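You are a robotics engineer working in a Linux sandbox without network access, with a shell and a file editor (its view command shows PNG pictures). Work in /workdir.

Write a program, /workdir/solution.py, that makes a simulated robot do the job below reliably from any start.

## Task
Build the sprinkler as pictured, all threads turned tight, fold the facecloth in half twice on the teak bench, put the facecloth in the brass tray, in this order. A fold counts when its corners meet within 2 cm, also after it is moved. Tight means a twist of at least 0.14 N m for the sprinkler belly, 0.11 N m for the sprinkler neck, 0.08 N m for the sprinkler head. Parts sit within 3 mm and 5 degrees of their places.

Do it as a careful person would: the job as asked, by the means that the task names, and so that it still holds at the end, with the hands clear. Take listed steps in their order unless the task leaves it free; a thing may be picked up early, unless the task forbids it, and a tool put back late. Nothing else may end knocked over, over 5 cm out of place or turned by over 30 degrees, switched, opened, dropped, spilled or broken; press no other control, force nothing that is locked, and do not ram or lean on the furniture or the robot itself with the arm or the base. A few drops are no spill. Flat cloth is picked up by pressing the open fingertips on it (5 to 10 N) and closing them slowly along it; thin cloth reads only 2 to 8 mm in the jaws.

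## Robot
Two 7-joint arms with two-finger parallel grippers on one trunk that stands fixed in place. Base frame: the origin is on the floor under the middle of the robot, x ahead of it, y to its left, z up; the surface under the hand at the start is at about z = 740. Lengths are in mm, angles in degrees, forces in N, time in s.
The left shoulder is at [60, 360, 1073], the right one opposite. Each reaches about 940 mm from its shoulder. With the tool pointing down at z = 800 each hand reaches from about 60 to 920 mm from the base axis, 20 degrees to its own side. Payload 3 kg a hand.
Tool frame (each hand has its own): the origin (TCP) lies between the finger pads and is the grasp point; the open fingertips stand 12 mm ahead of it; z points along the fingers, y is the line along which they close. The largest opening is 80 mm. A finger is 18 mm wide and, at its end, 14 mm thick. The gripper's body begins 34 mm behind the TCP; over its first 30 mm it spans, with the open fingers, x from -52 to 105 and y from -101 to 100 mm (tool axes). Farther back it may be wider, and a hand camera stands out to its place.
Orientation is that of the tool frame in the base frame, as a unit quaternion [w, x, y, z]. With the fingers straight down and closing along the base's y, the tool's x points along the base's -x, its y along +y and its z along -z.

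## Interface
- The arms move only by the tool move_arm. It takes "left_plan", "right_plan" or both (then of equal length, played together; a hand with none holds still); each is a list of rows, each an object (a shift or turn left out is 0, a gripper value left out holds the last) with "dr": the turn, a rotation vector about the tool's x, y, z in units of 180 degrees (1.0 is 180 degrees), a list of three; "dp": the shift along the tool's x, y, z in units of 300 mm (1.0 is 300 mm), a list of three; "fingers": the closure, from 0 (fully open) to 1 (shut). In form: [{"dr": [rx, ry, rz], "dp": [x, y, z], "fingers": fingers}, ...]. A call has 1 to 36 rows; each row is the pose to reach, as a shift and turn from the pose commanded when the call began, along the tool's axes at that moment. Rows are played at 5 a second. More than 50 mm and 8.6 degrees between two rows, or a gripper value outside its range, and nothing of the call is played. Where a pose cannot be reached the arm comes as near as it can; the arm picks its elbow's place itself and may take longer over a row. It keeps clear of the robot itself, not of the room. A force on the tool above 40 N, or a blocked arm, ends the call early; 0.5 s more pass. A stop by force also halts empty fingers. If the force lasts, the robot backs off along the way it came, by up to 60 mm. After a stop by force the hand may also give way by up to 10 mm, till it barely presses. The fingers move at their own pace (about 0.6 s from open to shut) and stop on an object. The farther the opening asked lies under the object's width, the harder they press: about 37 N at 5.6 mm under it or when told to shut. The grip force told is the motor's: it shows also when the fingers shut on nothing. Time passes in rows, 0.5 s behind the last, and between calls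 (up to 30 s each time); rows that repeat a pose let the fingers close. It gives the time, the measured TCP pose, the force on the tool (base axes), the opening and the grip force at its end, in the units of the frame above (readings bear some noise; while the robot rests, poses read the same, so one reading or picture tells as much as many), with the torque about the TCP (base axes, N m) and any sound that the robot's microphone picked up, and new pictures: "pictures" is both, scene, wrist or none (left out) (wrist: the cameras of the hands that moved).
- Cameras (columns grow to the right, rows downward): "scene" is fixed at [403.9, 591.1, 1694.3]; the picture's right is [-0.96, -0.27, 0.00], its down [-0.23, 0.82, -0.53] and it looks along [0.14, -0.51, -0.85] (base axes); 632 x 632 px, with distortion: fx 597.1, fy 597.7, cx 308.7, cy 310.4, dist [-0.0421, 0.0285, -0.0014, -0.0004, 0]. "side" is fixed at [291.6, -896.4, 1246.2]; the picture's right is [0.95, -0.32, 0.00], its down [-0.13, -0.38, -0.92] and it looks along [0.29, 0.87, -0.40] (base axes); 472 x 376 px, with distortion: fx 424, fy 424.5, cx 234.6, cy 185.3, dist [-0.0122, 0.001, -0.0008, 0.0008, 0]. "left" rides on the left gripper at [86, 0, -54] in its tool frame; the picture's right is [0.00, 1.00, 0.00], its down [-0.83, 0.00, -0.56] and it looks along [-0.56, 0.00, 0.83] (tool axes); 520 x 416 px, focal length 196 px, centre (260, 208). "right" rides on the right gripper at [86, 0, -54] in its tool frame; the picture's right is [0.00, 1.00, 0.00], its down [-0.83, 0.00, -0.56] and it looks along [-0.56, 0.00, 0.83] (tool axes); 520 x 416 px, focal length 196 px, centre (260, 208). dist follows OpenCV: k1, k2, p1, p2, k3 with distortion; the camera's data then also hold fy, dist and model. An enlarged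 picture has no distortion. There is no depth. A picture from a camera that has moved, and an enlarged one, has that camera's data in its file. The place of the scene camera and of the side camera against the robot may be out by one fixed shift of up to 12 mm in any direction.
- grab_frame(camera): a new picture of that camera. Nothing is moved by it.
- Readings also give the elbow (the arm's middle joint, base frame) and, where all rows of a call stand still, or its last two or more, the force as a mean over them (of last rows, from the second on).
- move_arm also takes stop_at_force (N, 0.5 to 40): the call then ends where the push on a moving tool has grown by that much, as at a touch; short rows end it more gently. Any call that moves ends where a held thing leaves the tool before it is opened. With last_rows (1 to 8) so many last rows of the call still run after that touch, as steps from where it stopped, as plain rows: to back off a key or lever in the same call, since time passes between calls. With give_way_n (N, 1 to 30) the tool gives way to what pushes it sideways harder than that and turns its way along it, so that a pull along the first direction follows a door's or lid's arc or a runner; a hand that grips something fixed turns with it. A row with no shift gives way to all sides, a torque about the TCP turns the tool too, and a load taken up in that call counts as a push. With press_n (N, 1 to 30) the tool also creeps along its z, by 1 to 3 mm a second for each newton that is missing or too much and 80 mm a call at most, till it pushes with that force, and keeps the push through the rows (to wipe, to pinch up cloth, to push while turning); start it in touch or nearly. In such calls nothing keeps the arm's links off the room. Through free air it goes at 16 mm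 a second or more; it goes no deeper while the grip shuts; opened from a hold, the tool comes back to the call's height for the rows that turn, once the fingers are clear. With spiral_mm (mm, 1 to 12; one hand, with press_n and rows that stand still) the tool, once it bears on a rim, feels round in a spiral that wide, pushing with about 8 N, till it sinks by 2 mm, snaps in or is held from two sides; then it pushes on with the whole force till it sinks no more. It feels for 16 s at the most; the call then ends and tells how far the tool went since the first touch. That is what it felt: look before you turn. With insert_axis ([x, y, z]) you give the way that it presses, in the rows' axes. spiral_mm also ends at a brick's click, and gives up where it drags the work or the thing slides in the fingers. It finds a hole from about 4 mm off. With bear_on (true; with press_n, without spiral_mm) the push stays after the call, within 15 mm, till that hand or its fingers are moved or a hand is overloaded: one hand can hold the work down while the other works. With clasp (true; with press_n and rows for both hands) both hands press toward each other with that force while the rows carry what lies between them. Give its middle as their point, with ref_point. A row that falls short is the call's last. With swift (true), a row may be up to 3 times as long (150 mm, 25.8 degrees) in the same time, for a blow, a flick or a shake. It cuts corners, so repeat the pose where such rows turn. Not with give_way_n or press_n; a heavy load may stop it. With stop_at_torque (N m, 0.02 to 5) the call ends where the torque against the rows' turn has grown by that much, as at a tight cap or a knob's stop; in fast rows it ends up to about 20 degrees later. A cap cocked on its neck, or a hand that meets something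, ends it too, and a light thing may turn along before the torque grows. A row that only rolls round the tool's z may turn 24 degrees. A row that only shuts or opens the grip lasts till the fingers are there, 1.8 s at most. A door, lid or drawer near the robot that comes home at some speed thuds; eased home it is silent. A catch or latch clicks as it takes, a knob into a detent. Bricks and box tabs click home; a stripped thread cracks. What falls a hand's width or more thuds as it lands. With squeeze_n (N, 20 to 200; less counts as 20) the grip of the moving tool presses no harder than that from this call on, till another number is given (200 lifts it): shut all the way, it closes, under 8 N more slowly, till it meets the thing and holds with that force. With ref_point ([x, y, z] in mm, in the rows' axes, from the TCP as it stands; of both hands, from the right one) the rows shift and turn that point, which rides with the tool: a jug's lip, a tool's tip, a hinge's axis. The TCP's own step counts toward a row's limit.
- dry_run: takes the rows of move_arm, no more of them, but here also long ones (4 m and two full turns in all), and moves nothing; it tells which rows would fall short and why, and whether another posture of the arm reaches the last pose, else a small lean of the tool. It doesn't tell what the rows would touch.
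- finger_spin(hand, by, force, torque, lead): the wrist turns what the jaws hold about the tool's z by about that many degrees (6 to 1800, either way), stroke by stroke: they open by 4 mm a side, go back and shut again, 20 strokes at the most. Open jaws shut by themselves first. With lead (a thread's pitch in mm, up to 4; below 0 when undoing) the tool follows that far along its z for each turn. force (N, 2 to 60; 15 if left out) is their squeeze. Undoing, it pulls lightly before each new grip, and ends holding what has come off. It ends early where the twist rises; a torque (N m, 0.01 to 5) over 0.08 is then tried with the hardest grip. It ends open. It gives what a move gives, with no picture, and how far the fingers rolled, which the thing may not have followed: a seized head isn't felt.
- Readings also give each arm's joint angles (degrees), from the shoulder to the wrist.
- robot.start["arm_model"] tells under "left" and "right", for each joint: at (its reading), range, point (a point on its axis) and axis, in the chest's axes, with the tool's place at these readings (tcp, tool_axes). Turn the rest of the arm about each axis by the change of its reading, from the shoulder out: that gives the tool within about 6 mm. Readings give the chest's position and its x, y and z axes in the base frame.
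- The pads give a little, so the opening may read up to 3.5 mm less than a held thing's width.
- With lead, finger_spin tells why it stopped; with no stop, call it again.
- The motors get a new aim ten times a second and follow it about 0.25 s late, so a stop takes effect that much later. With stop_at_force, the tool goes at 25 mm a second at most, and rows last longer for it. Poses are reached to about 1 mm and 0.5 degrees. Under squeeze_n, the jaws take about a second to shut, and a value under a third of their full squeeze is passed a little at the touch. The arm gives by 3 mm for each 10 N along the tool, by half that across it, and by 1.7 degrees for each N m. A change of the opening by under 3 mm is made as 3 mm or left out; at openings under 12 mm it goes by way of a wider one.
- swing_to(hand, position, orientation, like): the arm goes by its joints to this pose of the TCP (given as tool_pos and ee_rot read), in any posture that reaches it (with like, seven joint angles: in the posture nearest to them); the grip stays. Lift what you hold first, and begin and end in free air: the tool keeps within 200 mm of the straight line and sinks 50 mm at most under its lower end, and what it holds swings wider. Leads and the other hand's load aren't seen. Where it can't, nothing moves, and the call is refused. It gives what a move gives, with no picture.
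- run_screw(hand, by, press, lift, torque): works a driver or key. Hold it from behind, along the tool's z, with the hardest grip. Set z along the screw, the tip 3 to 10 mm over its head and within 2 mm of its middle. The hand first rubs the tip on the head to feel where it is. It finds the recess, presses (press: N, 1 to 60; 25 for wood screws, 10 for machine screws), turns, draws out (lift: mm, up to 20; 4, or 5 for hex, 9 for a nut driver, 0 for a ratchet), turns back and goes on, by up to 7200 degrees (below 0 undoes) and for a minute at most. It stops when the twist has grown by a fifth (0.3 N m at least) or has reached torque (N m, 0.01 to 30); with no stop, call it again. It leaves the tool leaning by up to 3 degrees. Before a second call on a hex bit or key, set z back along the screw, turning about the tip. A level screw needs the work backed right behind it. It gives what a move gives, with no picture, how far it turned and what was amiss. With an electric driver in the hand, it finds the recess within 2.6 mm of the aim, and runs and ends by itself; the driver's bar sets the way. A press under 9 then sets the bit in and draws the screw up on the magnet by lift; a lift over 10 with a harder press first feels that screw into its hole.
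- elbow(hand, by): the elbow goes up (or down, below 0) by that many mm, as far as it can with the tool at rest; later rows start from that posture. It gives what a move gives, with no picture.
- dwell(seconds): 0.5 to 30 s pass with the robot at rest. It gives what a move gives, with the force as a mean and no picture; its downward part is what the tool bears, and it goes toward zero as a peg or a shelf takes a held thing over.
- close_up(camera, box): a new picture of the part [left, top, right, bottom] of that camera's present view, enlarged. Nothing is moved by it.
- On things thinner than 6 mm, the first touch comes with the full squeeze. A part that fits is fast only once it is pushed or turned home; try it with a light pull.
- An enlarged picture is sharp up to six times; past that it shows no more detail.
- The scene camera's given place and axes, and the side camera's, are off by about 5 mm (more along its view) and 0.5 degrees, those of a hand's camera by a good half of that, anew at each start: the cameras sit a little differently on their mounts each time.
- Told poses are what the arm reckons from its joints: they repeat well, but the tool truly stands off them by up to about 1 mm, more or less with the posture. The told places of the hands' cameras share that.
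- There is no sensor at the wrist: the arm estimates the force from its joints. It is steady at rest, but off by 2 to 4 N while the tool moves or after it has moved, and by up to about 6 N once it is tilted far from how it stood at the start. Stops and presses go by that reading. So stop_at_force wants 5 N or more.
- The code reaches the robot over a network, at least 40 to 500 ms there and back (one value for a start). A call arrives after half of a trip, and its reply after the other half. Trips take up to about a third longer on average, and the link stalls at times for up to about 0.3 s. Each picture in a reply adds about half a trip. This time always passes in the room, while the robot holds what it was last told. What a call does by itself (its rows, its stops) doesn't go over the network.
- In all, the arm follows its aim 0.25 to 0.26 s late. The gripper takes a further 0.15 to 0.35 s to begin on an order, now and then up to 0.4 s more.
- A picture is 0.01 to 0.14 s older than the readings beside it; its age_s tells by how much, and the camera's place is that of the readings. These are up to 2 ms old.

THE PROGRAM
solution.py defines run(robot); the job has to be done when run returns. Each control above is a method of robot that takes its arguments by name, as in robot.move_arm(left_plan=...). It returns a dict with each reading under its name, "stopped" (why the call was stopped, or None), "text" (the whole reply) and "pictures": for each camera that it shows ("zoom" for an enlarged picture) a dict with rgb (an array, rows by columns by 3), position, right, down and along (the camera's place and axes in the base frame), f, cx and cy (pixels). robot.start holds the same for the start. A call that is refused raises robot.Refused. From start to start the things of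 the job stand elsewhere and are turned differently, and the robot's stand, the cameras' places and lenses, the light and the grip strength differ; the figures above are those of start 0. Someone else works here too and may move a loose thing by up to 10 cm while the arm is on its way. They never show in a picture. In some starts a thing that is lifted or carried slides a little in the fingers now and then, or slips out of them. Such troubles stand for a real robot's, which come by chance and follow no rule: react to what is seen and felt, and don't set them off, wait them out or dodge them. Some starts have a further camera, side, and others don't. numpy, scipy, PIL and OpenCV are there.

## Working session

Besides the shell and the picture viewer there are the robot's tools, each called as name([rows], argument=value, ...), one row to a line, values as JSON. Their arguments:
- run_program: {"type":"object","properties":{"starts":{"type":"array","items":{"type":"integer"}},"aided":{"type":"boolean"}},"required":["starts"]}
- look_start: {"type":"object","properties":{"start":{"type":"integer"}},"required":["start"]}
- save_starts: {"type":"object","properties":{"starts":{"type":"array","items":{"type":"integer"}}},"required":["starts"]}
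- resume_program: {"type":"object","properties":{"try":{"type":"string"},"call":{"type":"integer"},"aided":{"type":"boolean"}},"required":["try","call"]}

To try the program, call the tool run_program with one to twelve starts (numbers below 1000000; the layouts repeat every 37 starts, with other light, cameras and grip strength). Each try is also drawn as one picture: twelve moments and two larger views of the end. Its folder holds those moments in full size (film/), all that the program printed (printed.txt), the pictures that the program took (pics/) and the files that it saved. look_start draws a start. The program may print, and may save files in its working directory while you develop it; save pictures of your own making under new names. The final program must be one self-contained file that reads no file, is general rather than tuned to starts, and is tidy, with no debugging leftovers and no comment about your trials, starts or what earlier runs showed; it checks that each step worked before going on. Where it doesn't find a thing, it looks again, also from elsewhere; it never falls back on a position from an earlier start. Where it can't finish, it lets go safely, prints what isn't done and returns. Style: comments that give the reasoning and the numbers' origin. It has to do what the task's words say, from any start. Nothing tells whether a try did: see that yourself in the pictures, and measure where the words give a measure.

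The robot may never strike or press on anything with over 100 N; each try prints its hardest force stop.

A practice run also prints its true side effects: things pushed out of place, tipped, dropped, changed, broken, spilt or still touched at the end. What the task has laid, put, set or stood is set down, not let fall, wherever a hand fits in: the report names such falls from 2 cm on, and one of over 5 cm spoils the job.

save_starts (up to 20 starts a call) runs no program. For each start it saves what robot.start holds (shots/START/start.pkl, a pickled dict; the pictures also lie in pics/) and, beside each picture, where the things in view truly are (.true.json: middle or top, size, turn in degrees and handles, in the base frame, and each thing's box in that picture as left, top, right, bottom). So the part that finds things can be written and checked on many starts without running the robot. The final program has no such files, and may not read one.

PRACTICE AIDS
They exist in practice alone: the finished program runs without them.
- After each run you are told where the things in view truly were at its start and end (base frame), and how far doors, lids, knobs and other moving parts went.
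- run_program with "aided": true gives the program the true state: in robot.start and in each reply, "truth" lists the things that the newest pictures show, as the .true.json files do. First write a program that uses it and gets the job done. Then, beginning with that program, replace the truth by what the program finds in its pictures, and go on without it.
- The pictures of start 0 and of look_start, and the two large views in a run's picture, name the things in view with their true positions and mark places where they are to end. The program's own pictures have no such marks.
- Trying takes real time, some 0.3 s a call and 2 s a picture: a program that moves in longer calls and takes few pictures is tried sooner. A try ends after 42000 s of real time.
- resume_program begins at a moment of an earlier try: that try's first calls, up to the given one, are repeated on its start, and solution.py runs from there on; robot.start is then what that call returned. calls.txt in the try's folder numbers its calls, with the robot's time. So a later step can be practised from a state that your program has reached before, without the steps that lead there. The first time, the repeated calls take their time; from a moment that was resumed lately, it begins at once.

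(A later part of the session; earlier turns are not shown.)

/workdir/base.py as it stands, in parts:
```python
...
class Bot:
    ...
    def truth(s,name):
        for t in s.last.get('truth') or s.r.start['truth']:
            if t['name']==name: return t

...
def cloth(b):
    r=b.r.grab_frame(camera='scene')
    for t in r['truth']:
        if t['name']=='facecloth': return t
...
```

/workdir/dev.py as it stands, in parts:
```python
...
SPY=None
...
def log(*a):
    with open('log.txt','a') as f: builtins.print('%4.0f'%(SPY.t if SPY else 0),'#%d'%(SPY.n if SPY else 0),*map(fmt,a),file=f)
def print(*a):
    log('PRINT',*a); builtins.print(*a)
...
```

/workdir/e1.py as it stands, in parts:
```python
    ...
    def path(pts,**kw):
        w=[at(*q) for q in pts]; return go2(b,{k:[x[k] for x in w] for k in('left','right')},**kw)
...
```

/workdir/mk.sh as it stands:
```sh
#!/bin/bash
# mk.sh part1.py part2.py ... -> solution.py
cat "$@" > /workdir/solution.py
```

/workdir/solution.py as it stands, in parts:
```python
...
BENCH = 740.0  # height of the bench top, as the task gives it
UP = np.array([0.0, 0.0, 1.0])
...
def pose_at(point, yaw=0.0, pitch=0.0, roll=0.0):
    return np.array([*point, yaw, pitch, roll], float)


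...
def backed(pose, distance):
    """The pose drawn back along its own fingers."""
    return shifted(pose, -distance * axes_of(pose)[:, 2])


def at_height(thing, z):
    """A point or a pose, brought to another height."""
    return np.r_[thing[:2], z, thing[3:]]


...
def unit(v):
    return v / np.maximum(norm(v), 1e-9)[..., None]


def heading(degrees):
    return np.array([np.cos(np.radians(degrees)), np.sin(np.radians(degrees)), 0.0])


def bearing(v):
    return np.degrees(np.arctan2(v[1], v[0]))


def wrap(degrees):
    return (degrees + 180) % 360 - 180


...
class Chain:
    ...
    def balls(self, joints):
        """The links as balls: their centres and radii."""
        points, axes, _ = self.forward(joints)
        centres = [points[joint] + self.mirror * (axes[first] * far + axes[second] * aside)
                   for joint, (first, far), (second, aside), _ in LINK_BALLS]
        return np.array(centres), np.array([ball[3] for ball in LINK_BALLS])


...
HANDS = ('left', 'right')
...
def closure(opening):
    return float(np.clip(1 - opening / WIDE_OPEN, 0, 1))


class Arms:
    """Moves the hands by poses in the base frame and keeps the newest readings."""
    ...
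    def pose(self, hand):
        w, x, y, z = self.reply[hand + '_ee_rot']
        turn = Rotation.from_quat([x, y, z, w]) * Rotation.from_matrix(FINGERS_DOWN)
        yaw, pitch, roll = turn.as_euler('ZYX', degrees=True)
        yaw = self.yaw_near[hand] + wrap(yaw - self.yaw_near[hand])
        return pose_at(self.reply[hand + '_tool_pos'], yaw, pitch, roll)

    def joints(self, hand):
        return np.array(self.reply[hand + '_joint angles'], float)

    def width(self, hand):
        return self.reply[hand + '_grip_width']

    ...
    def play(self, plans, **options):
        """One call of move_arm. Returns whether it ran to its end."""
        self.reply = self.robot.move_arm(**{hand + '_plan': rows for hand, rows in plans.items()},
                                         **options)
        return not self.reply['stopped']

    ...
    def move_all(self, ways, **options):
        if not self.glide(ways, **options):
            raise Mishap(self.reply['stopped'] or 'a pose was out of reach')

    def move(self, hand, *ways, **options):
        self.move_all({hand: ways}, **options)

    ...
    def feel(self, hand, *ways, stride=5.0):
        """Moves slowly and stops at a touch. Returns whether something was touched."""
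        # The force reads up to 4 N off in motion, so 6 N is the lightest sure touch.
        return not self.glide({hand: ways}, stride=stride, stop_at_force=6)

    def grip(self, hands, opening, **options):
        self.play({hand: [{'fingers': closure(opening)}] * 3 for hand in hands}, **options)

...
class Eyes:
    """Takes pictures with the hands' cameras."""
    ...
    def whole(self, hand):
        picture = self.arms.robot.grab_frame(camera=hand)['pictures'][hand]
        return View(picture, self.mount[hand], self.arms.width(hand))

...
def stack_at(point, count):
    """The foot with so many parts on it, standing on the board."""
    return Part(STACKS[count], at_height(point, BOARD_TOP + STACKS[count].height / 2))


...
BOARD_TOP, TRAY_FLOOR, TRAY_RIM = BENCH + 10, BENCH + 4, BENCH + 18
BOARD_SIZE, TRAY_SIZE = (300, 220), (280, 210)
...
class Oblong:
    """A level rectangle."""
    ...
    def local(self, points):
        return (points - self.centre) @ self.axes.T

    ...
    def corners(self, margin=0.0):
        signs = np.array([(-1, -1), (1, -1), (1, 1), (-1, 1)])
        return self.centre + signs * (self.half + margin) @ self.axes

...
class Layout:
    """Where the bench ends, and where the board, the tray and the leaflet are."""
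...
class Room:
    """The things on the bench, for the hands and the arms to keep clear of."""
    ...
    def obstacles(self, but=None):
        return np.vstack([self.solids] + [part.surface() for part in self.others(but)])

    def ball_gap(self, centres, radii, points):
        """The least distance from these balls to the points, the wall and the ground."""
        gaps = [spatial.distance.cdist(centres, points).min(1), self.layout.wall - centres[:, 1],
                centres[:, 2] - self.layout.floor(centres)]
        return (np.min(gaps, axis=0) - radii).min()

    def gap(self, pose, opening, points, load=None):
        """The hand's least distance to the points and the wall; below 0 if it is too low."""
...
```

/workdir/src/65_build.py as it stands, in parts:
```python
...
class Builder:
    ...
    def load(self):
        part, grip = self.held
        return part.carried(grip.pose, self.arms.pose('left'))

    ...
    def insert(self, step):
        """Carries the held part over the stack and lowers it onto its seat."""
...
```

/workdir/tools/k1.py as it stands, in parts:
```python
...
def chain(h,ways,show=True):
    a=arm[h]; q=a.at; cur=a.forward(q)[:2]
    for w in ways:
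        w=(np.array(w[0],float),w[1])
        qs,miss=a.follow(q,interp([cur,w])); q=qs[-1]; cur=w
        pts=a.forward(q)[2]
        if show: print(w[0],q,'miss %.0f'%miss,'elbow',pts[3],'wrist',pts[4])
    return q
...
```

View /workdir/start0/pics/000_scene.png

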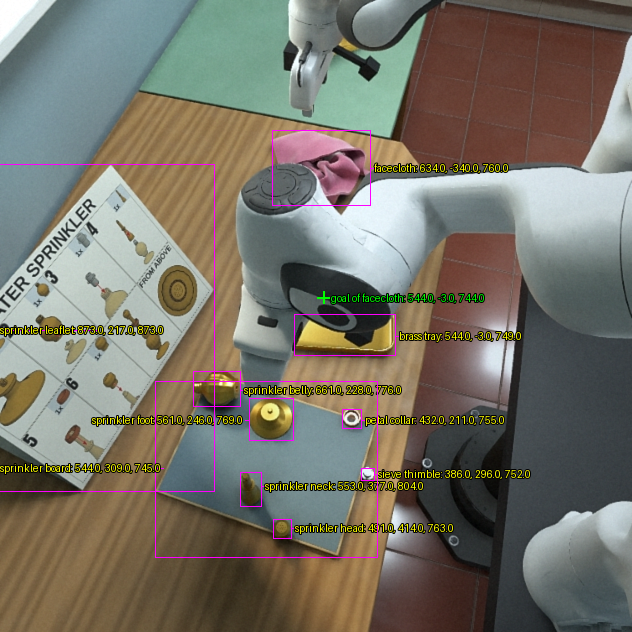

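```bash
cd /workdir; ls runs | head -40 | tr '\n' ' '; python3 - <<'E'
import sys; sys.path.insert(0,'tools'); import truth, numpy as np
for s in range(37):
    T=truth.load(s); B=np.array(T['teak bench']['top']); t=T['brass tray']; c=T['facecloth']; l=T.get('sprinkler leaflet'); f=T.get('sprinkler foot')
    ty=np.radians(t['yaw']+90); yL=t['centre'][1]-105*np.cos(ty)-140*abs(np.sin(ty)); yR=B[1]-647; x0=B[0]-399
    print(s,'front %d yR %d zoneW %d'%(x0,yR,yL-yR),'tray(%d,%d,%d)'%(t['centre'][0]-x0,t['centre'][1]-yR,t['yaw']+90),'cloth(%d,%d)'%(c['centre'][0]-x0,c['centre'][1]-yR),'leaf',l and '(%d,%d,%d)'%(l['centre'][0]-x0,l['centre'][1]-yR,l['yaw']+90),'foot',f and '(%d,%d)'%(f['centre'][0]-x0,f['centre'][1]-yR))
E
```

```text
003_start0 004_start1 005_start1 006_start1 006_start10 006_start3 006_start5 007_start12 007_start16 007_start2 007_start28 007_start4 007_start7 008_start16 008_start2 008_start7 009_start10 009_start28 010_start10 010_start28 011_start10 011_start28 012_start27 013_start27 014_start27 015_start27 016_start27 017_start27 018_start27 019_start27 020_start109 020_start74 020_start75 020_start77 020_start78 020_start80 020_start82 020_start85 020_start86 020_start87 0 front 334 yR -469 zoneW 334 tray(210,466,12) cloth(300,129) leaf (539,686,-9) foot (227,715)
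1 front 334 yR -469 zoneW 432 tray(198,540,1) cloth(272,143) leaf (544,624,-9) foot (217,713)
2 front 334 yR -469 zoneW 341 tray(201,479,15) cloth(353,175) leaf None foot (184,730)
3 front 334 yR -519 zoneW 340 tray(210,484,18) cloth(386,126) leaf (528,717,4) foot (240,741)
4 front 284 yR -619 zoneW 428 tray(178,536,-1) cloth(299,96) leaf (533,702,6) foot (208,736)
5 front 234 yR -469 zoneW 413 tray(218,526,3) cloth(363,96) leaf (530,602,9) foot (271,831)
6 front 284 yR -519 zoneW 358 tray(204,471,-3) cloth(270,123) leaf (542,728,2) foot (171,708)
7 front 334 yR -519 zoneW 429 tray(165,544,4) cloth(351,113) leaf (534,650,-11) foot (296,738)
8 front 284 yR -519 zoneW 363 tray(240,478,-4) cloth(306,140) leaf (531,699,7) foot (202,766)
9 front 384 yR -569 zoneW 433 tray(235,538,0) cloth(346,191) leaf (557,632,-15) foot (193,753)
10 front 284 yR -519 zoneW 373 tray(241,481,1) cloth(376,176) leaf (513,559,-5) foot (224,714)
11 front 234 yR -469 zoneW 351 tray(218,466,4) cloth(270,144) leaf (557,653,-1) foot (182,716)
12 front 284 yR -569 zoneW 379 tray(212,505,9) cloth(307,138) leaf (543,616,-8) foot (176,723)
13 front 284 yR -469 zoneW 340 tray(220,466,-9) cloth(359,146) leaf (532,632,-4) foot (249,736)
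14 front 234 yR -469 zoneW 368 tray(222,476,-1) cloth(360,174) leaf (528,589,0) foot (228,720)
15 front 234 yR -469 zoneW 406 tray(190,519,-3) cloth(359,153) leaf (502,641,-2) foot (224,714)
16 front 234 yR -519 zoneW 399 tray(223,516,-5) cloth(332,94) leaf (538,678,-10) foot (211,713)
17 front 234 yR -469 zoneW 388 tray(229,501,3) cloth(309,155) leaf (552,718,0) foot (200,745)
18 front 284 yR -519 zoneW 393 tray(193,506,3) cloth(301,187) leaf (506,587,1) foot (198,709)
19 front 334 yR -519 zoneW 425 tray(227,535,-2) cloth(286,133) leaf (528,611,-12) foot (277,701)
20 front 284 yR -469 zoneW 334 tray(205,481,20) cloth(378,150) leaf (546,616,7) foot (243,732)
21 front 284 yR -419 zoneW 407 tray(196,512,0) cloth(397,141) leaf (545,701,4) foot (211,787)
22 front 384 yR -519 zoneW 355 tray(202,479,-8) cloth(268,90) leaf (557,691,13) foot (229,710)
23 front 234 yR -419 zoneW 406 tray(177,514,1) cloth(330,146) leaf (523,644,0) foot (195,699)
24 front 384 yR -569 zoneW 325 tray(201,472,-20) cloth(334,151) leaf (545,656,1) foot (219,730)
25 front 234 yR -519 zoneW 339 tray(214,479,16) cloth(369,167) leaf (546,715,14) foot (250,717)
26 front 234 yR -419 zoneW 355 tray(221,487,12) cloth(304,95) leaf (544,610,7) foot (234,734)
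27 front 284 yR -469 zoneW 417 tray(164,525,1) cloth(307,114) leaf (537,710,-4) foot (190,757)
28 front 384 yR -569 zoneW 330 tray(219,466,-14) cloth(279,103) leaf (520,701,-4) foot (224,718)
29 front 334 yR -469 zoneW 381 tray(230,509,10) cloth(296,161) leaf (534,625,3) foot (281,715)
30 front 234 yR -419 zoneW 416 tray(235,521,0) cloth(313,138) leaf (502,623,-4) foot (166,829)
31 front 334 yR -469 zoneW 354 tray(216,494,16) cloth(318,153) leaf (514,713,-3) foot (159,766)
32 front 234 yR -519 zoneW 381 tray(219,505,-8) cloth(335,94) leaf (548,712,-3) foot (263,709)
33 front 334 yR -469 zoneW 390 tray(205,503,3) cloth(312,160) leaf (560,677,13) foot (242,734)
34 front 284 yR -569 zoneW 344 tray(216,491,-20) cloth(399,141) leaf (513,671,0) foot (186,732)
35 front 334 yR -419 zoneW 382 tray(195,504,7) cloth(372,109) leaf (512,620,5) foot (183,747)
36 front 334 yR -469 zoneW 356 tray(212,484,10) cloth(373,133) leaf (556,709,10) foot (224,714)
```

```bash
cd /workdir && cat >> dev.py <<'E'
def true_room(A,T):
    L=Layout.__new__(Layout); b=T['board']; t=T['tray']; l=T['leaflet']; B=T['bench']['top']
    L.board=Oblong(b['centre'],b['yaw']+90,BOARD_SIZE); L.tray=Oblong(t['centre'],t['yaw']+90,TRAY_SIZE)
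    L.leaflet=Oblong(np.array(l['centre'])-83*heading(l['yaw']+90),l['yaw']+90,(30,420)); L.front=B[0]-399; L.wall=B[1]+650
    room=Room(L,A.chain); room.parts['foot']=stack_at(np.array(T['foot']['centre']),5)
    return room
def true_corners(tag='',camera='scene'):
    SPY.truth.pop('facecloth',None)
    for c in (camera,'right','left'):
        SPY.grab_frame(camera=c)
        if 'facecloth' in SPY.truth: break
    t=SPY.truth['facecloth']; C=np.array(t['own_corners'],float)
    if tag: log(tag,C.round(),'open',t['lies_open'],'top',t['top_z'])
    return C
E
cat > e7.py <<'E'
def pinch(A,hand,pose,opening=36,press=7):
    A.move(hand,at_height(pose,800),opening=opening)
    A.feel(hand,at_height(pose,BENCH+8))
    z=A.pose(hand)[2]
    A.play({hand:[{'fingers':closure(opening)}]*3},press_n=press)
    A.play({hand:[{'fingers':f} for f in np.linspace(closure(opening),1,8).tolist()+[1]*4]},press_n=press)
    log('pinched',z,A.pose(hand),A.width(hand),A.reply[hand+'_contact_force'])
@guarded
def run(R):
    A=Arms(R); E=Eyes(A); room=true_room(A,R.truth); L=room.layout; x0=L.front; yR=L.wall-1297
    pts=room.obstacles()
    def gaps(tag): log('  gaps',tag,*[(round(room.ball_gap(*A.chain[h].balls(A.joints(h)),pts)),round(room.gap(A.pose(h),A.width(h),pts))) for h in HANDS],A.joints('left').round(),A.joints('right').round())
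    C=true_corners('start'); cen=np.array(R.truth['facecloth']['centre'])
    A.move('left',pose_at((430,200,1100)))
    A.move('right',pose_at((cen[0]-30,cen[1],1020))); E.whole('right')
    b=bearing(C[1]-cen)-5
    p=pose_at(C[1]-17*heading(b),b-90)
    A.move('right',at_height(p,900),opening=36); pinch(A,'right',p)
    P=np.array([x0+200,yR+160,1330])
    A.move('right',pose_at(at_height(cen,1000),b-90),pose_at(P,-60),stride=25)
    u=heading(-90)
    A.move('left',pose_at(P-u*330-UP*250,-60),pose_at(P-u*290-UP*290,-90,-55)); gaps('look')
    for yaw in (-60,-15,30,75,120):
        A.move('right',pose_at(P,yaw),turn=6); R.dwell(seconds=1.5); C=true_corners('', 'left')
        log('hang',yaw,((C-P)@Rotation.from_euler('z',yaw,degrees=True).as_matrix()).round())
    yaw=120+wrap(90-bearing(C[2]-P)); yaw-=360*(yaw>190)
    A.move('right',pose_at(P,yaw),turn=6); R.dwell(seconds=1.5); C=true_corners('turned %d'%yaw,'left')
    g=pose_at(C[2]+u*12+UP*12,-90,-80)
    A.move('left',backed(g,100),opening=80); E.whole('left'); gaps('before')
    A.move('left',g,stride=20); A.grip(['left'],0); A.grip(['left'],0); log('left w',A.width('left')); gaps('grasp')
    eh=-20; e=heading(eh); s=heading(eh-90)
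    a=np.array([x0+80,0,BENCH]); a[1]=min(q[1]-(q[0]-a[0])*np.tan(np.radians(eh)) for q in L.tray.corners())-48; bb=a+e*352
    log('A',a,'B',bb,'yR',yR)
    H=320
    A.move_all({'left':[pose_at(g[:3]+UP*80-u*100,-70,-45),pose_at(a+UP*H,eh)],'right':[pose_at(P-UP*130+[60,0,0],(yaw+160)/2),pose_at(bb+UP*H,eh+180)]},stride=25,turn=6)
    R.dwell(seconds=1); true_corners('stretched'); gaps('stretched'); E.whole('left'); E.whole('right')
    def at(sv,hv,tilt=0): return {'left':pose_at(a+s*sv+UP*hv,eh,0,-tilt),'right':pose_at(bb+s*sv+UP*hv,eh+180)}
    def path(pts,**kw):
        w=[at(*q) for q in pts]; A.move_all({k:[x[k] for x in w] for k in HANDS},**kw)
    path([(-25,265),(150,110,20)],stride=15); gaps('far')
    C=true_corners('tail'); E.whole('left'); E.whole('right'); log('tail rel',[(C[3]-a)@e,(C[3]-a)@s,(C[0]-bb)@e,(C[0]-bb)@s])
    a=at_height(C[3]+e*14,BENCH); bb=at_height(C[0]-e*16,BENCH)
    path([(100,110,15),(45,60),(14,26)],stride=12); gaps('down')
    C=true_corners('placed'); E.whole('left'); E.whole('right')
    A.grip(HANDS,40); path([(-5,40),(-15,110)],stride=12)
    C=true_corners('fold1'); log('ERR1',[(C[2]-C[3])@e,(C[2]-C[3])@s,(C[1]-C[0])@e,(C[1]-C[0])@s])
    A.move('left',pose_at(a+UP*300,eh),pose_at((430,200,1100)))
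    mid=(a+bb)/2+s*60
    A.move('right',pose_at(bb+UP*250,eh+180),pose_at(mid+UP*250,eh+90),opening=80); E.whole('right')
    e2=unit((C[0]-C[3])*[1,1,0]); y2=bearing(e2); s2=heading(y2-90)
    far=at_height((C[0]+C[1])/2+s2*55,BENCH); near=at_height((C[2]+C[3])/2+s2*55,BENCH)
    A.move('right',pose_at(far+UP*150,y2+90)); pinch(A,'right',pose_at(far-e2*14,y2+90),40)
    A.move('right',*[pose_at(q,y2+90) for q in (far-e2*45+UP*60,(far+near)/2+UP*165)],stride=12); true_corners('mid'); E.whole('right')
    A.move('right',*[pose_at(q,y2+90) for q in (near+e2*55+UP*70,near+e2*14+UP*32)],stride=12); true_corners('placed'); E.whole('right')
    A.grip(['right'],44); A.move('right',pose_at(near-e2*5+UP*45,y2+90),pose_at(near-e2*15+UP*120,y2+90),stride=12)
    A.move('right',pose_at(near+e2*100+UP*230,y2+90),opening=80); C=true_corners('fold2','right')
    log('ERR2',[[(c-C[3])@e2,(c-C[3])@s2] for c in C],spatial.distance.pdist(C).max())
    near=at_height(C.mean(0)+s2*50,BENCH)
    A.move('right',pose_at(near+UP*150,y2+90)); pinch(A,'right',pose_at(near+e2*16,y2+90),50)
    A.move('right',pose_at(near+e2*40+UP*60,y2+90),pose_at(near+e2*120+UP*250,y2+90),stride=12); true_corners('lifted'); E.whole('right')
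    ta=L.tray.yaw; t=heading(ta); tc=at_height(L.tray.centre,TRAY_FLOOR)
    A.move('right',*[pose_at(q,ta+90) for q in (tc+t*105+UP*240,tc+t*95+UP*200,tc-t*50+UP*65,tc-t*80+UP*34)],stride=12); gaps('tray')
    A.grip(['right'],50); A.move('right',pose_at(tc-t*95+UP*50,ta+90),pose_at(tc-t*100+UP*130,ta+90),stride=12)
    A.move('right',pose_at(tc+UP*260,ta+90),opening=80); C=true_corners('tray','right')
    log('ERR3',L.tray.local(C),spatial.distance.pdist(C).max())
E
./mk.sh src/*.py dev.py e7.py && python3 -c "import ast;ast.parse(open('solution.py').read())"
```

```text
(no output)
```

run_program(starts=[10,28,5], aided=true)

```text
start 10: the program ran to its end; ended at 108 s after 51 calls; force stops 0; side effects: none; picture: runs/027_start10/film.png
truly, at the start (base frame, mm): sprinkler foot middle [508.0, 195.0, 769.0], turned -90.0 degrees; sieve thimble middle [374.0, 358.0, 762.0], turned 14.0 degrees; petal collar middle [423.0, 178.0, 755.0], turned 12.0 degrees; sprinkler belly middle [605.0, 258.0, 776.0], turned 52.0 degrees; sprinkler neck middle [510.0, 294.0, 761.0], turned -36.0 degrees; sprinkler head middle [374.0, 280.0, 763.0], turned -147.0 degrees; facecloth middle [660.0, -343.0, 761.0], its own corners [[595.0, -261.0, 769.0], [679.0, -233.0, 743.0], [692.0, -277.0, 746.0], [563.0, -405.0, 745.0]], 27% lying open; teak bench top [683.0, 128.0, 740.0], turned -90.0 degrees; towel tray top [525.0, -38.0, 744.0], turned -89.0 degrees; sprinkler board middle [488.0, 257.0, 745.0], turned -90.0 degrees; brass tray middle [525.0, -38.0, 749.0], turned -89.0 degrees; sprinkler leaflet middle [797.0, 40.0, 873.0], turned -95.0 degrees
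truly, at the end (base frame, mm): sprinkler foot middle [508.0, 195.0, 769.0], turned -90.0 degrees; sieve thimble middle [374.0, 358.0, 762.0], turned 14.0 degrees; petal collar middle [423.0, 178.0, 755.0], turned 12.0 degrees; sprinkler belly middle [605.0, 258.0, 776.0], turned 52.0 degrees; sprinkler neck middle [510.0, 294.0, 761.0], turned -36.0 degrees; sprinkler head middle [374.0, 280.0, 763.0], turned -147.0 degrees; facecloth middle [338.0, -365.0, 741.0], its own corners [[386.0, -336.0, 743.0], [470.0, -362.0, 758.0], [271.0, -264.0, 721.0], [248.0, -334.0, 601.0]], 26% lying open; teak bench top [683.0, 128.0, 740.0], turned -90.0 degrees; towel tray top [525.0, -38.0, 744.0], turned -89.0 degrees; brass tray middle [525.0, -38.0, 749.0], turned -89.0 degrees

start 28: the program ran to its end; ended at 182 s after 82 calls; force stops 0; side effects: none; picture: runs/027_start28/film.png
truly, at the start (base frame, mm): sprinkler foot middle [608.0, 149.0, 769.0], turned -88.0 degrees; sieve thimble middle [441.0, 326.0, 752.0], turned 93.0 degrees; petal collar middle [500.0, 202.0, 755.0], turned 129.0 degrees; sprinkler belly middle [706.0, 241.0, 776.0], turned -84.0 degrees; sprinkler neck middle [602.0, 255.0, 761.0], turned 78.0 degrees; sprinkler head middle [527.0, 62.0, 753.0], turned 100.0 degrees; facecloth middle [663.0, -466.0, 762.0], its own corners [[642.0, -361.0, 770.0], [731.0, -375.0, 743.0], [721.0, -416.0, 749.0], [546.0, -491.0, 748.0]], 26% lying open; teak bench top [783.0, 78.0, 740.0], turned -90.0 degrees; towel tray top [603.0, -103.0, 744.0], turned -104.0 degrees; sprinkler board middle [586.0, 211.0, 745.0], turned -88.0 degrees; brass tray middle [603.0, -103.0, 749.0], turned -104.0 degrees; sprinkler leaflet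 middle [904.0, 132.0, 873.0], turned -94.0 degrees
truly, at the end (base frame, mm): sprinkler foot middle [608.0, 149.0, 769.0], turned -88.0 degrees; sieve thimble middle [441.0, 326.0, 752.0], turned 93.0 degrees; petal collar middle [500.0, 202.0, 755.0], turned 129.0 degrees; sprinkler belly middle [706.0, 241.0, 776.0], turned -84.0 degrees; sprinkler neck middle [602.0, 255.0, 761.0], turned 78.0 degrees; sprinkler head middle [527.0, 62.0, 753.0], turned 100.0 degrees; facecloth middle [599.0, -84.0, 760.0], its own corners [[513.0, -67.0, 785.0], [506.0, -7.0, 747.0], [536.0, -19.0, 752.0], [530.0, -60.0, 747.0]], 23% lying open; teak bench top [783.0, 78.0, 740.0], turned -90.0 degrees; towel tray top [603.0, -102.0, 744.0], turned -104.0 degrees; brass tray middle [603.0, -102.0, 749.0], turned -104.0 degrees; sprinkler board middle [586.0, 211.0, 745.0], turned -88.0 degrees; sprinkler leaflet middle [904.0, 132.0, 873.0], turned -94.0 degrees

start 5: the program ran to its end; ended at 157 s after 81 calls; force stops 0; side effects: none; picture: runs/027_start5/film.png
truly, at the start (base frame, mm): sprinkler foot middle [505.0, 362.0, 769.0], turned -36.0 degrees; sieve thimble middle [390.0, 397.0, 762.0], turned -58.0 degrees; petal collar middle [365.0, 320.0, 755.0], turned 34.0 degrees; sprinkler belly middle [569.0, 269.0, 776.0], turned 14.0 degrees; sprinkler neck middle [384.0, 253.0, 761.0], turned 13.0 degrees; sprinkler head middle [302.0, 299.0, 763.0], turned -170.0 degrees; facecloth middle [597.0, -373.0, 760.0], its own corners [[558.0, -281.0, 775.0], [651.0, -269.0, 743.0], [641.0, -330.0, 765.0], [481.0, -411.0, 747.0]], 30% lying open; teak bench top [633.0, 178.0, 740.0], turned -90.0 degrees; towel tray top [452.0,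 57.0, 744.0], turned -87.0 degrees; sprinkler leaflet middle [764.0, 133.0, 873.0], turned -81.0 degrees; sprinkler board middle [438.0, 307.0, 745.0], turned -90.0 degrees; brass tray middle [452.0, 57.0, 749.0], turned -87.0 degrees
truly, at the end (base frame, mm): sprinkler foot middle [505.0, 362.0, 769.0], turned -36.0 degrees; sieve thimble middle [390.0, 397.0, 762.0], turned -58.0 degrees; petal collar middle [365.0, 320.0, 755.0], turned 34.0 degrees; sprinkler belly middle [569.0, 269.0, 776.0], turned 14.0 degrees; sprinkler neck middle [384.0, 253.0, 761.0], turned 13.0 degrees; sprinkler head middle [302.0, 299.0, 763.0], turned -170.0 degrees; facecloth middle [429.0, 67.0, 761.0], its own corners [[482.0, 9.0, 788.0], [322.0, 110.0, 747.0], [339.0, 124.0, 747.0], [440.0, -34.0, 759.0]], 26% lying open; teak bench top [633.0, 178.0, 740.0], turned -90.0 degrees; towel tray top [457.0, 66.0, 744.0], turned -89.0 degrees; brass tray middle [457.0, 66.0, 749.0], turned -89.0 degrees; sprinkler board middle [438.0, 307.0, 745.0], turned -90.0 degrees; sprinkler leaflet middle [764.0, 133.0, 873.0], turned -81.0 degrees
```

```bash
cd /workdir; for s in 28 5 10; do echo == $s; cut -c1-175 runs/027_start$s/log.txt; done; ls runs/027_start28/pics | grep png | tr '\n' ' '
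```

```text
== 28
   0 #1 start [[642 -361 770] [731 -375 743] [721 -416 749] [546 -491 748]] open 0.26 top 802
  23 #9 pinched 757.1 [720.1 -388.8 755.6 -41.8 -0.04 -0.11] 4.8 [-2.8 -1.7 7.2]
  33 #11   gaps look [160 40] [537 40] [-5 28 49 108 53 29 -99] [4 -2 -9 83 -0 99 54]
  36 #14 hang -60 [[26 63 -251] [-2 2 -14] [-58 61 -364] [37 -47 -483]]
  42 #17 hang -15 [[28 63 -250] [-3 1 -14] [-54 64 -364] [32 -49 -484]]
  47 #20 hang 30 [[24 66 -251] [-5 1 -14] [-56 65 -365] [34 -49 -485]]
  52 #23 hang 75 [[25 67 -250] [-5 1 -14] [-55 66 -365] [32 -48 -485]]
  57 #26 hang 120 [[27 65 -250] [-7 0 -15] [-52 69 -366] [30 -51 -486]]
  66 #29 turned -36 [[649 -377 1079] [582 -406 1315] [592 -322 963] [574 -468 844]] open 0.15 top 1326
  68 #31   gaps before [102 40] [537 40] [-1 60 62 89 72 21 -133] [2 -2 -7 82 -0 100 31]
  74 #34 left w 2.9
  74 #34   gaps grasp [181 40] [537 40] [18 68 54 67 64 21 -122] [2 -2 -7 82 -0 100 31]
  74 #34 A [464 -227.1 740] B [794.8 -347.5 740] yR -569
  85 #37 stretched [[805 -374 788] [800 -352 1045] [450 -222 1071] [446 -205 793]] open 0.12 top 1071
  85 #37   gaps stretched [389 40] [295 40] [46 31 13 76 -7 73 39] [-1 36 3 67 -2 76 -158]
  91 #40   gaps far [184 40] [193 40] [50 59 18 66 0 43 38] [-12 41 1 92 -1 47 -171]
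  91 #41 tail [[815 -348 743] [748 -492 834] [399 -361 860] [448 -193 743]] open 0.72 top 860
  91 #43 tail rel [-26.7 -26.6 19.2 -6.4]
  97 #44   gaps down [98 20] [110 40] [49 50 8 89 -9 40 40] [-2 57 3 76 -3 47 -158]
  97 #45 placed [[815 -347 743] [796 -357 749] [442 -208 778] [450 -190 743]] open 0.46 top 778
 103 #50 fold1 [[815 -346 743] [809 -349 765] [460 -186 763] [450 -190 743]] open 0.46 top 765
 103 #50 ERR1 [8 -7.2 -4.6 4.9]
 129 #58 pinched 759.2 [777.4 -391.3 758.9 66.7 0.03 0.16] 8.2 [-3.3 -0.5 6.9]
 134 #60 mid [[669 -355 879] [651 -285 908] [466 -196 766] [457 -191 743]] open 0.29 top 915
 140 #63 placed [[514 -252 802] [473 -208 794] [459 -194 759] [453 -196 743]] open 0.23 top 802
 148 #68 fold2 [[444 -249 775] [439 -180 743] [459 -191 754] [453 -197 743]] open 0.25 top 793
 148 #68 ERR2 [[12.2 51.4] [-19.6 -10.1] [3.2 -7.9] [0 0]] 76.2
 159 #73 pinched 765.4 [445.3 -257 768.8 66.7 -0.32 0.07] 10.4 [1 -2.2 7.9]
 164 #75 lifted [[537 -287 1007] [522 -231 957] [546 -234 967] [499 -258 949]] open 0.09 top 1011
 176 #78   gaps tray [223 40] [105 40] [28 -26 -4 141 -2 65 25] [28 30 3 127 -3 24 -43]
 182 #82 tray [[513 -67 785] [506 -7 747] [536 -19 752] [530 -60 747]] open 0.23 top 793
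 182 #82 ERR3 [[-96 13.2] [-117.3 69.7] [-85.3 65.3] [-81.2 24.1]] 71.4
== 5
   0 #1 start [[558 -281 775] [651 -269 743] [641 -330 765] [481 -411 747]] open 0.3 top 800
  19 #9 pinched 756.6 [642.1 -283.7 755.1 -32.4 0.01 -0.36] 5 [-1 -1.1 8.3]
  29 #11   gaps look [231 40] [505 40] [44 -7 -5 141 83 40 -118] [1 -28 4 109 3 99 64]
  32 #14 hang -60 [[-20 66 -249] [-0 1 -14] [-9 -75 -367] [13 21 -483]]
  36 #17 hang -15 [[-9 65 -249] [-1 1 -14] [8 -77 -369] [12 22 -484]]
  41 #20 hang 30 [[-10 63 -248] [-4 1 -14] [14 -77 -370] [8 17 -484]]
  45 #23 hang 75 [[-6 62 -248] [-2 0 -13] [13 -76 -370] [8 18 -484]]
  50 #26 hang 120 [[-8 61 -250] [-2 1 -15] [7 -76 -372] [7 17 -486]]
  54 #29 turned 174 [[450 -374 1081] [436 -311 1316] [445 -239 958] [425 -331 845]] open 0.14 top 1326
  56 #31   gaps before [201 40] [493 40] [45 16 -2 126 121 57 -148] [51 -33 -28 107 -15 103 -150]
  62 #34 left w 2.8
  62 #34   gaps grasp [194 40] [493 40] [51 28 -0 110 127 51 -147] [51 -33 -28 107 -15 103 -150]
  62 #34 A [314 -101.8 740] B [644.8 -222.2 740] yR -469
  68 #37 stretched [[647 -247 798] [646 -225 1046] [301 -102 1089] [284 -88 813]] open 0.15 top 1089
  68 #37   gaps stretched [388 40] [253 40] [71 -3 -9 123 -0 60 42] [52 12 -41 108 9 63 -153]
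  73 #40   gaps far [184 40] [193 40] [70 29 2 117 33 21 22] [38 24 -37 130 26 34 -178]
  73 #41 tail [[636 -238 743] [594 -365 836] [254 -234 876] [296 -63 743]] open 0.67 top 876
  73 #43 tail rel [-30.2 -30.3 -2.8 17.8]
  78 #44   gaps down [95 14] [110 40] [75 29 -11 134 18 19 28] [41 38 -27 120 35 29 -172]
  78 #45 placed [[638 -237 743] [617 -248 753] [296 -72 793] [304 -50 744]] open 0.43 top 793
  83 #50 fold1 [[638 -235 743] [640 -240 780] [318 -41 761] [305 -50 743]] open 0.46 top 780
  83 #50 ERR1 [9.1 -12.9 3.6 4]
 108 #58 pinched 759.4 [600.3 -278.2 758.6 60.9 0.1 0.06] 6.2 [-0.8 -0.8 7.4]
 113 #60 mid [[481 -268 743] [502 -174 874] [329 -49 745] [308 -52 743]] open 0.32 top 903
 118 #63 placed [[419 -230 765] [350 -84 782] [323 -46 746] [307 -51 743]] open 0.24 top 798
 124 #68 fold2 [[420 -231 765] [296 -34 776] [323 -45 746] [307 -51 743]] open 0.25 top 796
 124 #68 ERR2 [[186.2 102.5] [-17.9 -9.5] [11.1 -13] [0 0]] 233
 134 #73 pinched 768.4 [327.4 -141.5 768.2 61 -0.14 -0.21] 14.8 [2 -1.1 7.3]
 139 #75 lifted [[446 -257 893] [399 -113 903] [427 -123 916] [345 -227 817]] open 0.13 top 996
 152 #78   gaps tray [248 40] [104 40] [60 -32 -33 141 -18 68 39] [19 32 30 130 -37 26 -14]
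 157 #81    ! [right hand out of reach, approached as far as the arm can: row 3 (row 3: the arm would meet the other arm; short by 12.0 mm and 0.0 degrees)]
 157 #81 Traceback (most recent call last):
  File "solution.py", line 1645, in run
    try: f(R)
         ~^^^
  File "solution.py", line 1727, in run
    A.move('right',pose_at(tc+UP*260,ta+90),opening=80); C=true_corners('tray','right')
    ~~~~~~^^^^^^^^^^^^^^^^^^^^^^^^^^^^^^^^^^^^^^^^^^^^^
  File "solution.py", line 224, in move
    self.move_all({hand: ways}, **options)
    ~~~~~~~~~~~~~^^^^^^^^^^^^^^^^^^^^^^^^^
  File "solution.py", line 221, in move_all
    raise Mishap(self.reply['stopped'] or 'a pose was out of reach')
<run_path>.Mishap: a pose was out of reach

== 10
   0 #1 start [[595 -261 769] [679 -233 743] [692 -277 746] [563 -405 745]] open 0.27 top 795
  20 #9 pinched 759.5 [674.4 -250.3 756.5 -14.9 0.18 -0.37] 3.7 [-1.4 -0.8 7.5]
  30 #11   gaps look [158 40] [520 40] [27 4 13 128 82 39 -115] [-0 -21 0 103 0 98 60]
  33 #14 hang -60 [[-56 -68 -237] [0 2 -15] [-30 72 -365] [16 -44 -482]]
  38 #17 hang -15 [[-66 -66 -234] [-0 1 -14] [-30 72 -365] [14 -47 -481]]
  43 #20 hang 30 [[-21 -50 -258] [-0 1 -14] [-24 62 -367] [27 -51 -482]]
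  48 #23 hang 75 [[-3 -51 -260] [-2 0 -15] [-17 72 -367] [20 -41 -484]]
  53 #26 hang 120 [[1 -50 -259] [-3 1 -15] [-12 75 -367] [15 -40 -483]]
  61 #29 turned -9 [[475 -406 1069] [483 -358 1316] [488 -281 964] [492 -402 847]] open 0.13 top 1329
  63 #31   gaps before [107 40] [520 40] [28 25 18 113 116 49 -146] [8 -20 -6 102 -2 98 11]
  70 #34 left w 3.3
  70 #34   gaps grasp [189 40] [520 40] [36 38 19 95 117 40 -145] [8 -20 -6 102 -2 98 11]
  70 #34 A [364 -185.1 740] B [694.8 -305.5 740] yR -519
  79 #37 stretched [[506 -243 908] [698 -306 1045] [351 -180 1069] [305 -161 890]] open 0.2 top 1069
  79 #37   gaps stretched [389 40] [204 40] [81 15 -23 102 6 65 36] [17 16 -14 99 4 65 -158]
  85 #40   gaps far [185 40] [195 40] [76 43 -9 93 35 33 24] [6 26 -15 119 11 36 -176]
  85 #41 tail [[469 -346 743] [646 -451 837] [301 -319 859] [256 -270 743]] open 0.27 top 859
  85 #43 tail rel [-72.5 116.7 -198.3 115.3]
  95 #44   gaps down [109 40] [111 40] [65 48 8 94 -9 38 58] [-68 37 54 148 -76 31 -106]
  95 #45 placed [[386 -334 743] [452 -356 752] [250 -283 775] [229 -331 616]] open 0.24 top 793
 106 #50 fold1 [[386 -336 743] [470 -362 758] [271 -264 721] [248 -334 601]] open 0.26 top 788
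 106 #50 ERR1 [-2.3 -73.6 87.8 -4.3]
 108 #51    ! [left hand out of reach, approached as far as the arm can: row 1 (row 1: the arm would meet the other arm; short by 38.0 mm and 0.0 degrees)]
 108 #51 Traceback (most recent call last):
  File "solution.py", line 1645, in run
    try: f(R)
         ~^^^
  File "solution.py", line 1710, in run
    A.move('left',pose_at(a+UP*300,eh),pose_at((430,200,1100)))
    ~~~~~~^^^^^^^^^^^^^^^^^^^^^^^^^^^^^^^^^^^^^^^^^^^^^^^^^^^^^
  File "solution.py", line 224, in move
    self.move_all({hand: ways}, **options)
    ~~~~~~~~~~~~~^^^^^^^^^^^^^^^^^^^^^^^^^
  File "solution.py", line 221, in move_all
    raise Mishap(self.reply['stopped'] or 'a pose was out of reach')
<run_path>.Mishap: a pose was out of reach

000_left.png 000_right.png 000_scene.png 000_side.png 001_scene.png 005_right.png 019_left.png 023_left.png 027_left.png 031_left.png 035_left.png 039_left.png 041_left.png 049_scene.png 050_left.png 051_right.png 054_scene.png 055_left.png 056_right.png 059_scene.png 060_left.png 061_right.png 065_scene.png 069_right.png 078_scene.png 079_right.png 081_scene.png 082_right.png 087_right.png 095_scene.png 096_right.png 103_right.png 
```

```bash
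cd /workdir && cat tools/montage.py; cat > tools/m.py <<'E'
import sys,glob,cv2,numpy as np
# m.py out cols width files...
out,cols,w=sys.argv[1],int(sys.argv[2]),int(sys.argv[3]); ims=[]
for f in sys.argv[4:]:
    im=cv2.imread(f); h=int(w*0.8); s=min(w/im.shape[1],h/im.shape[0]); r=cv2.resize(im,None,fx=s,fy=s,interpolation=cv2.INTER_AREA)
    c=np.zeros((h,w,3),np.uint8); c[:r.shape[0],:r.shape[1]]=r[:h,:w]; p=f.split('/'); cv2.putText(c,(p[-3][4:] if len(p)>2 else '')+' '+p[-1][:-4],(3,12),0,0.42,(0,255,255),1); ims.append(c)
while len(ims)%cols: ims.append(ims[0]*0)
cv2.imwrite(out,np.vstack([np.hstack(ims[i:i+cols]) for i in range(0,len(ims),cols)]))
E
P=runs/027_start28/pics; python3 tools/m.py v/a.png 4 400 $P/{005_right,019_left,027_left,041_left,050_left,051_right,055_left,056_right,060_left,061_right,069_right,079_right,082_right,087_right,096_right,103_right}.png
```

```text
import sys, cv2, numpy as np
def montage(imgs, cols, out, scale=1.0, labels=None):
    h=max(i.shape[0] for i in imgs); w=max(i.shape[1] for i in imgs)
    rows=(len(imgs)+cols-1)//cols
    M=np.zeros((rows*h,cols*w,3),np.uint8)
    for k,i in enumerate(imgs):
        i=i.copy()
        if labels: cv2.putText(i,str(labels[k]),(4,20),0,0.6,(0,255,255),2)
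        M[k//cols*h:k//cols*h+i.shape[0],k%cols*w:k%cols*w+i.shape[1]]=i
    if scale!=1: M=cv2.resize(M,None,fx=scale,fy=scale,interpolation=cv2.INTER_AREA if scale<1 else cv2.INTER_CUBIC)
    cv2.imwrite(out,M)
if __name__=='__main__':
    out,cols,scale=sys.argv[1],int(sys.argv[2]),float(sys.argv[3])
    fs=sys.argv[4:]
    montage([cv2.imread(f) for f in fs],cols,out,scale,[f.split('/')[-3]+'/'+f.split('/')[-1][:-4] if f.count('/')>1 else f for f in fs])
```

View /workdir/v/a.png

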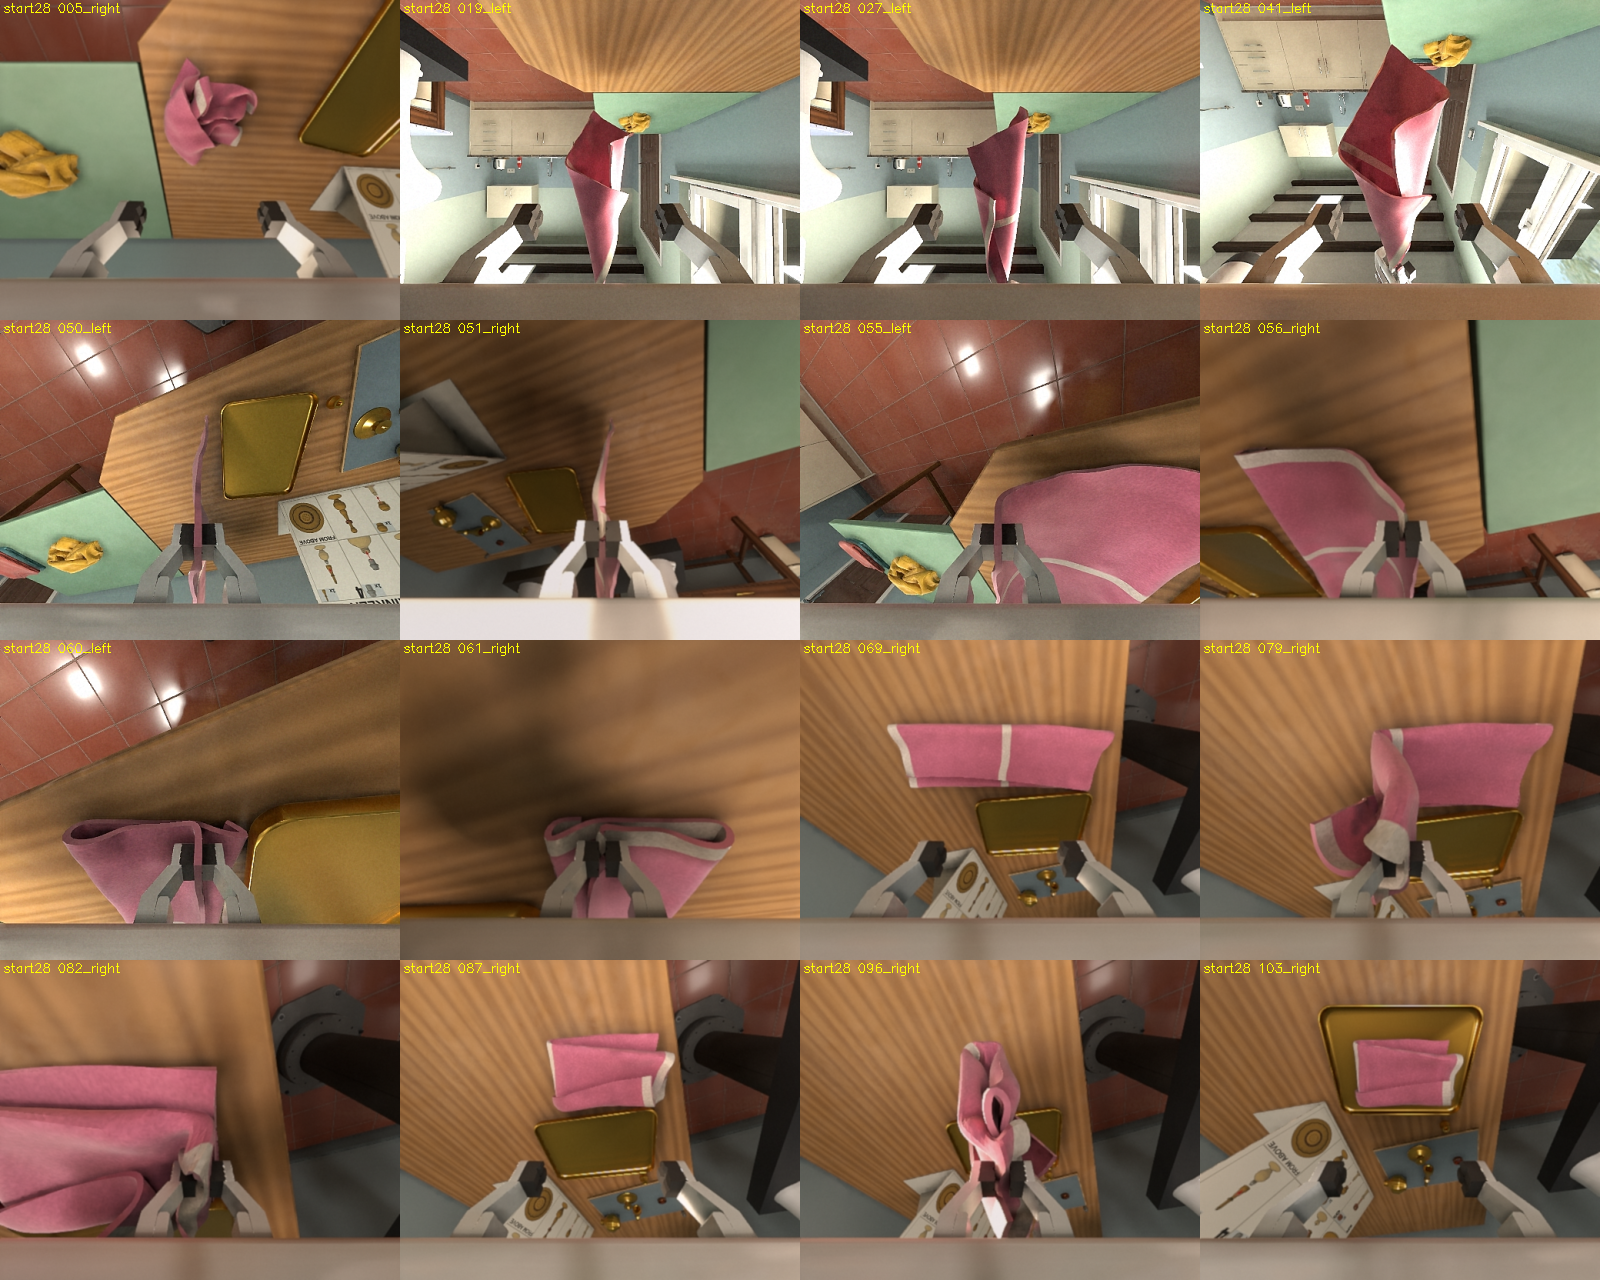

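```bash
cd /workdir && python3 - <<'E'
import cv2,numpy as np,glob
def crop(f,b,w=520):
    im=cv2.imread(f)[b[1]:b[3],b[0]:b[2]]; return cv2.resize(im,(w,int(w*.7)),interpolation=cv2.INTER_CUBIC)
a='runs/027_start28/pics/'; b='runs/027_start5/pics/'; c='runs/027_start10/pics/'
r1=[crop(a+'060_left.png',(60,190,360,400)),crop(a+'061_right.png',(160,190,460,400)),crop(a+'069_right.png',(100,30,420,254))]
r2=[crop(b+'060_left.png',(60,190,360,400)),crop(b+'061_right.png',(160,190,460,400)),crop(b+'069_right.png',(100,30,420,254))]
r3=[crop(c+'041_left.png',(0,0,520,364)),crop(c+'050_left.png',(60,100,460,380)),crop(c+'051_right.png',(60,100,460,380))]
cv2.imwrite('v/a.png',np.vstack([np.hstack(r) for r in (r1,r2,r3)]))
E
```

```text
[ WARN:0@0.031] global loadsave.cpp:275 findDecoder imread_('runs/027_start5/pics/060_left.png'): can't open/read file: check file path/integrity
Traceback (most recent call last):
  File "<stdin>", line 6, in <module>
  File "<stdin>", line 3, in crop
TypeError: 'NoneType' object is not subscriptable
```

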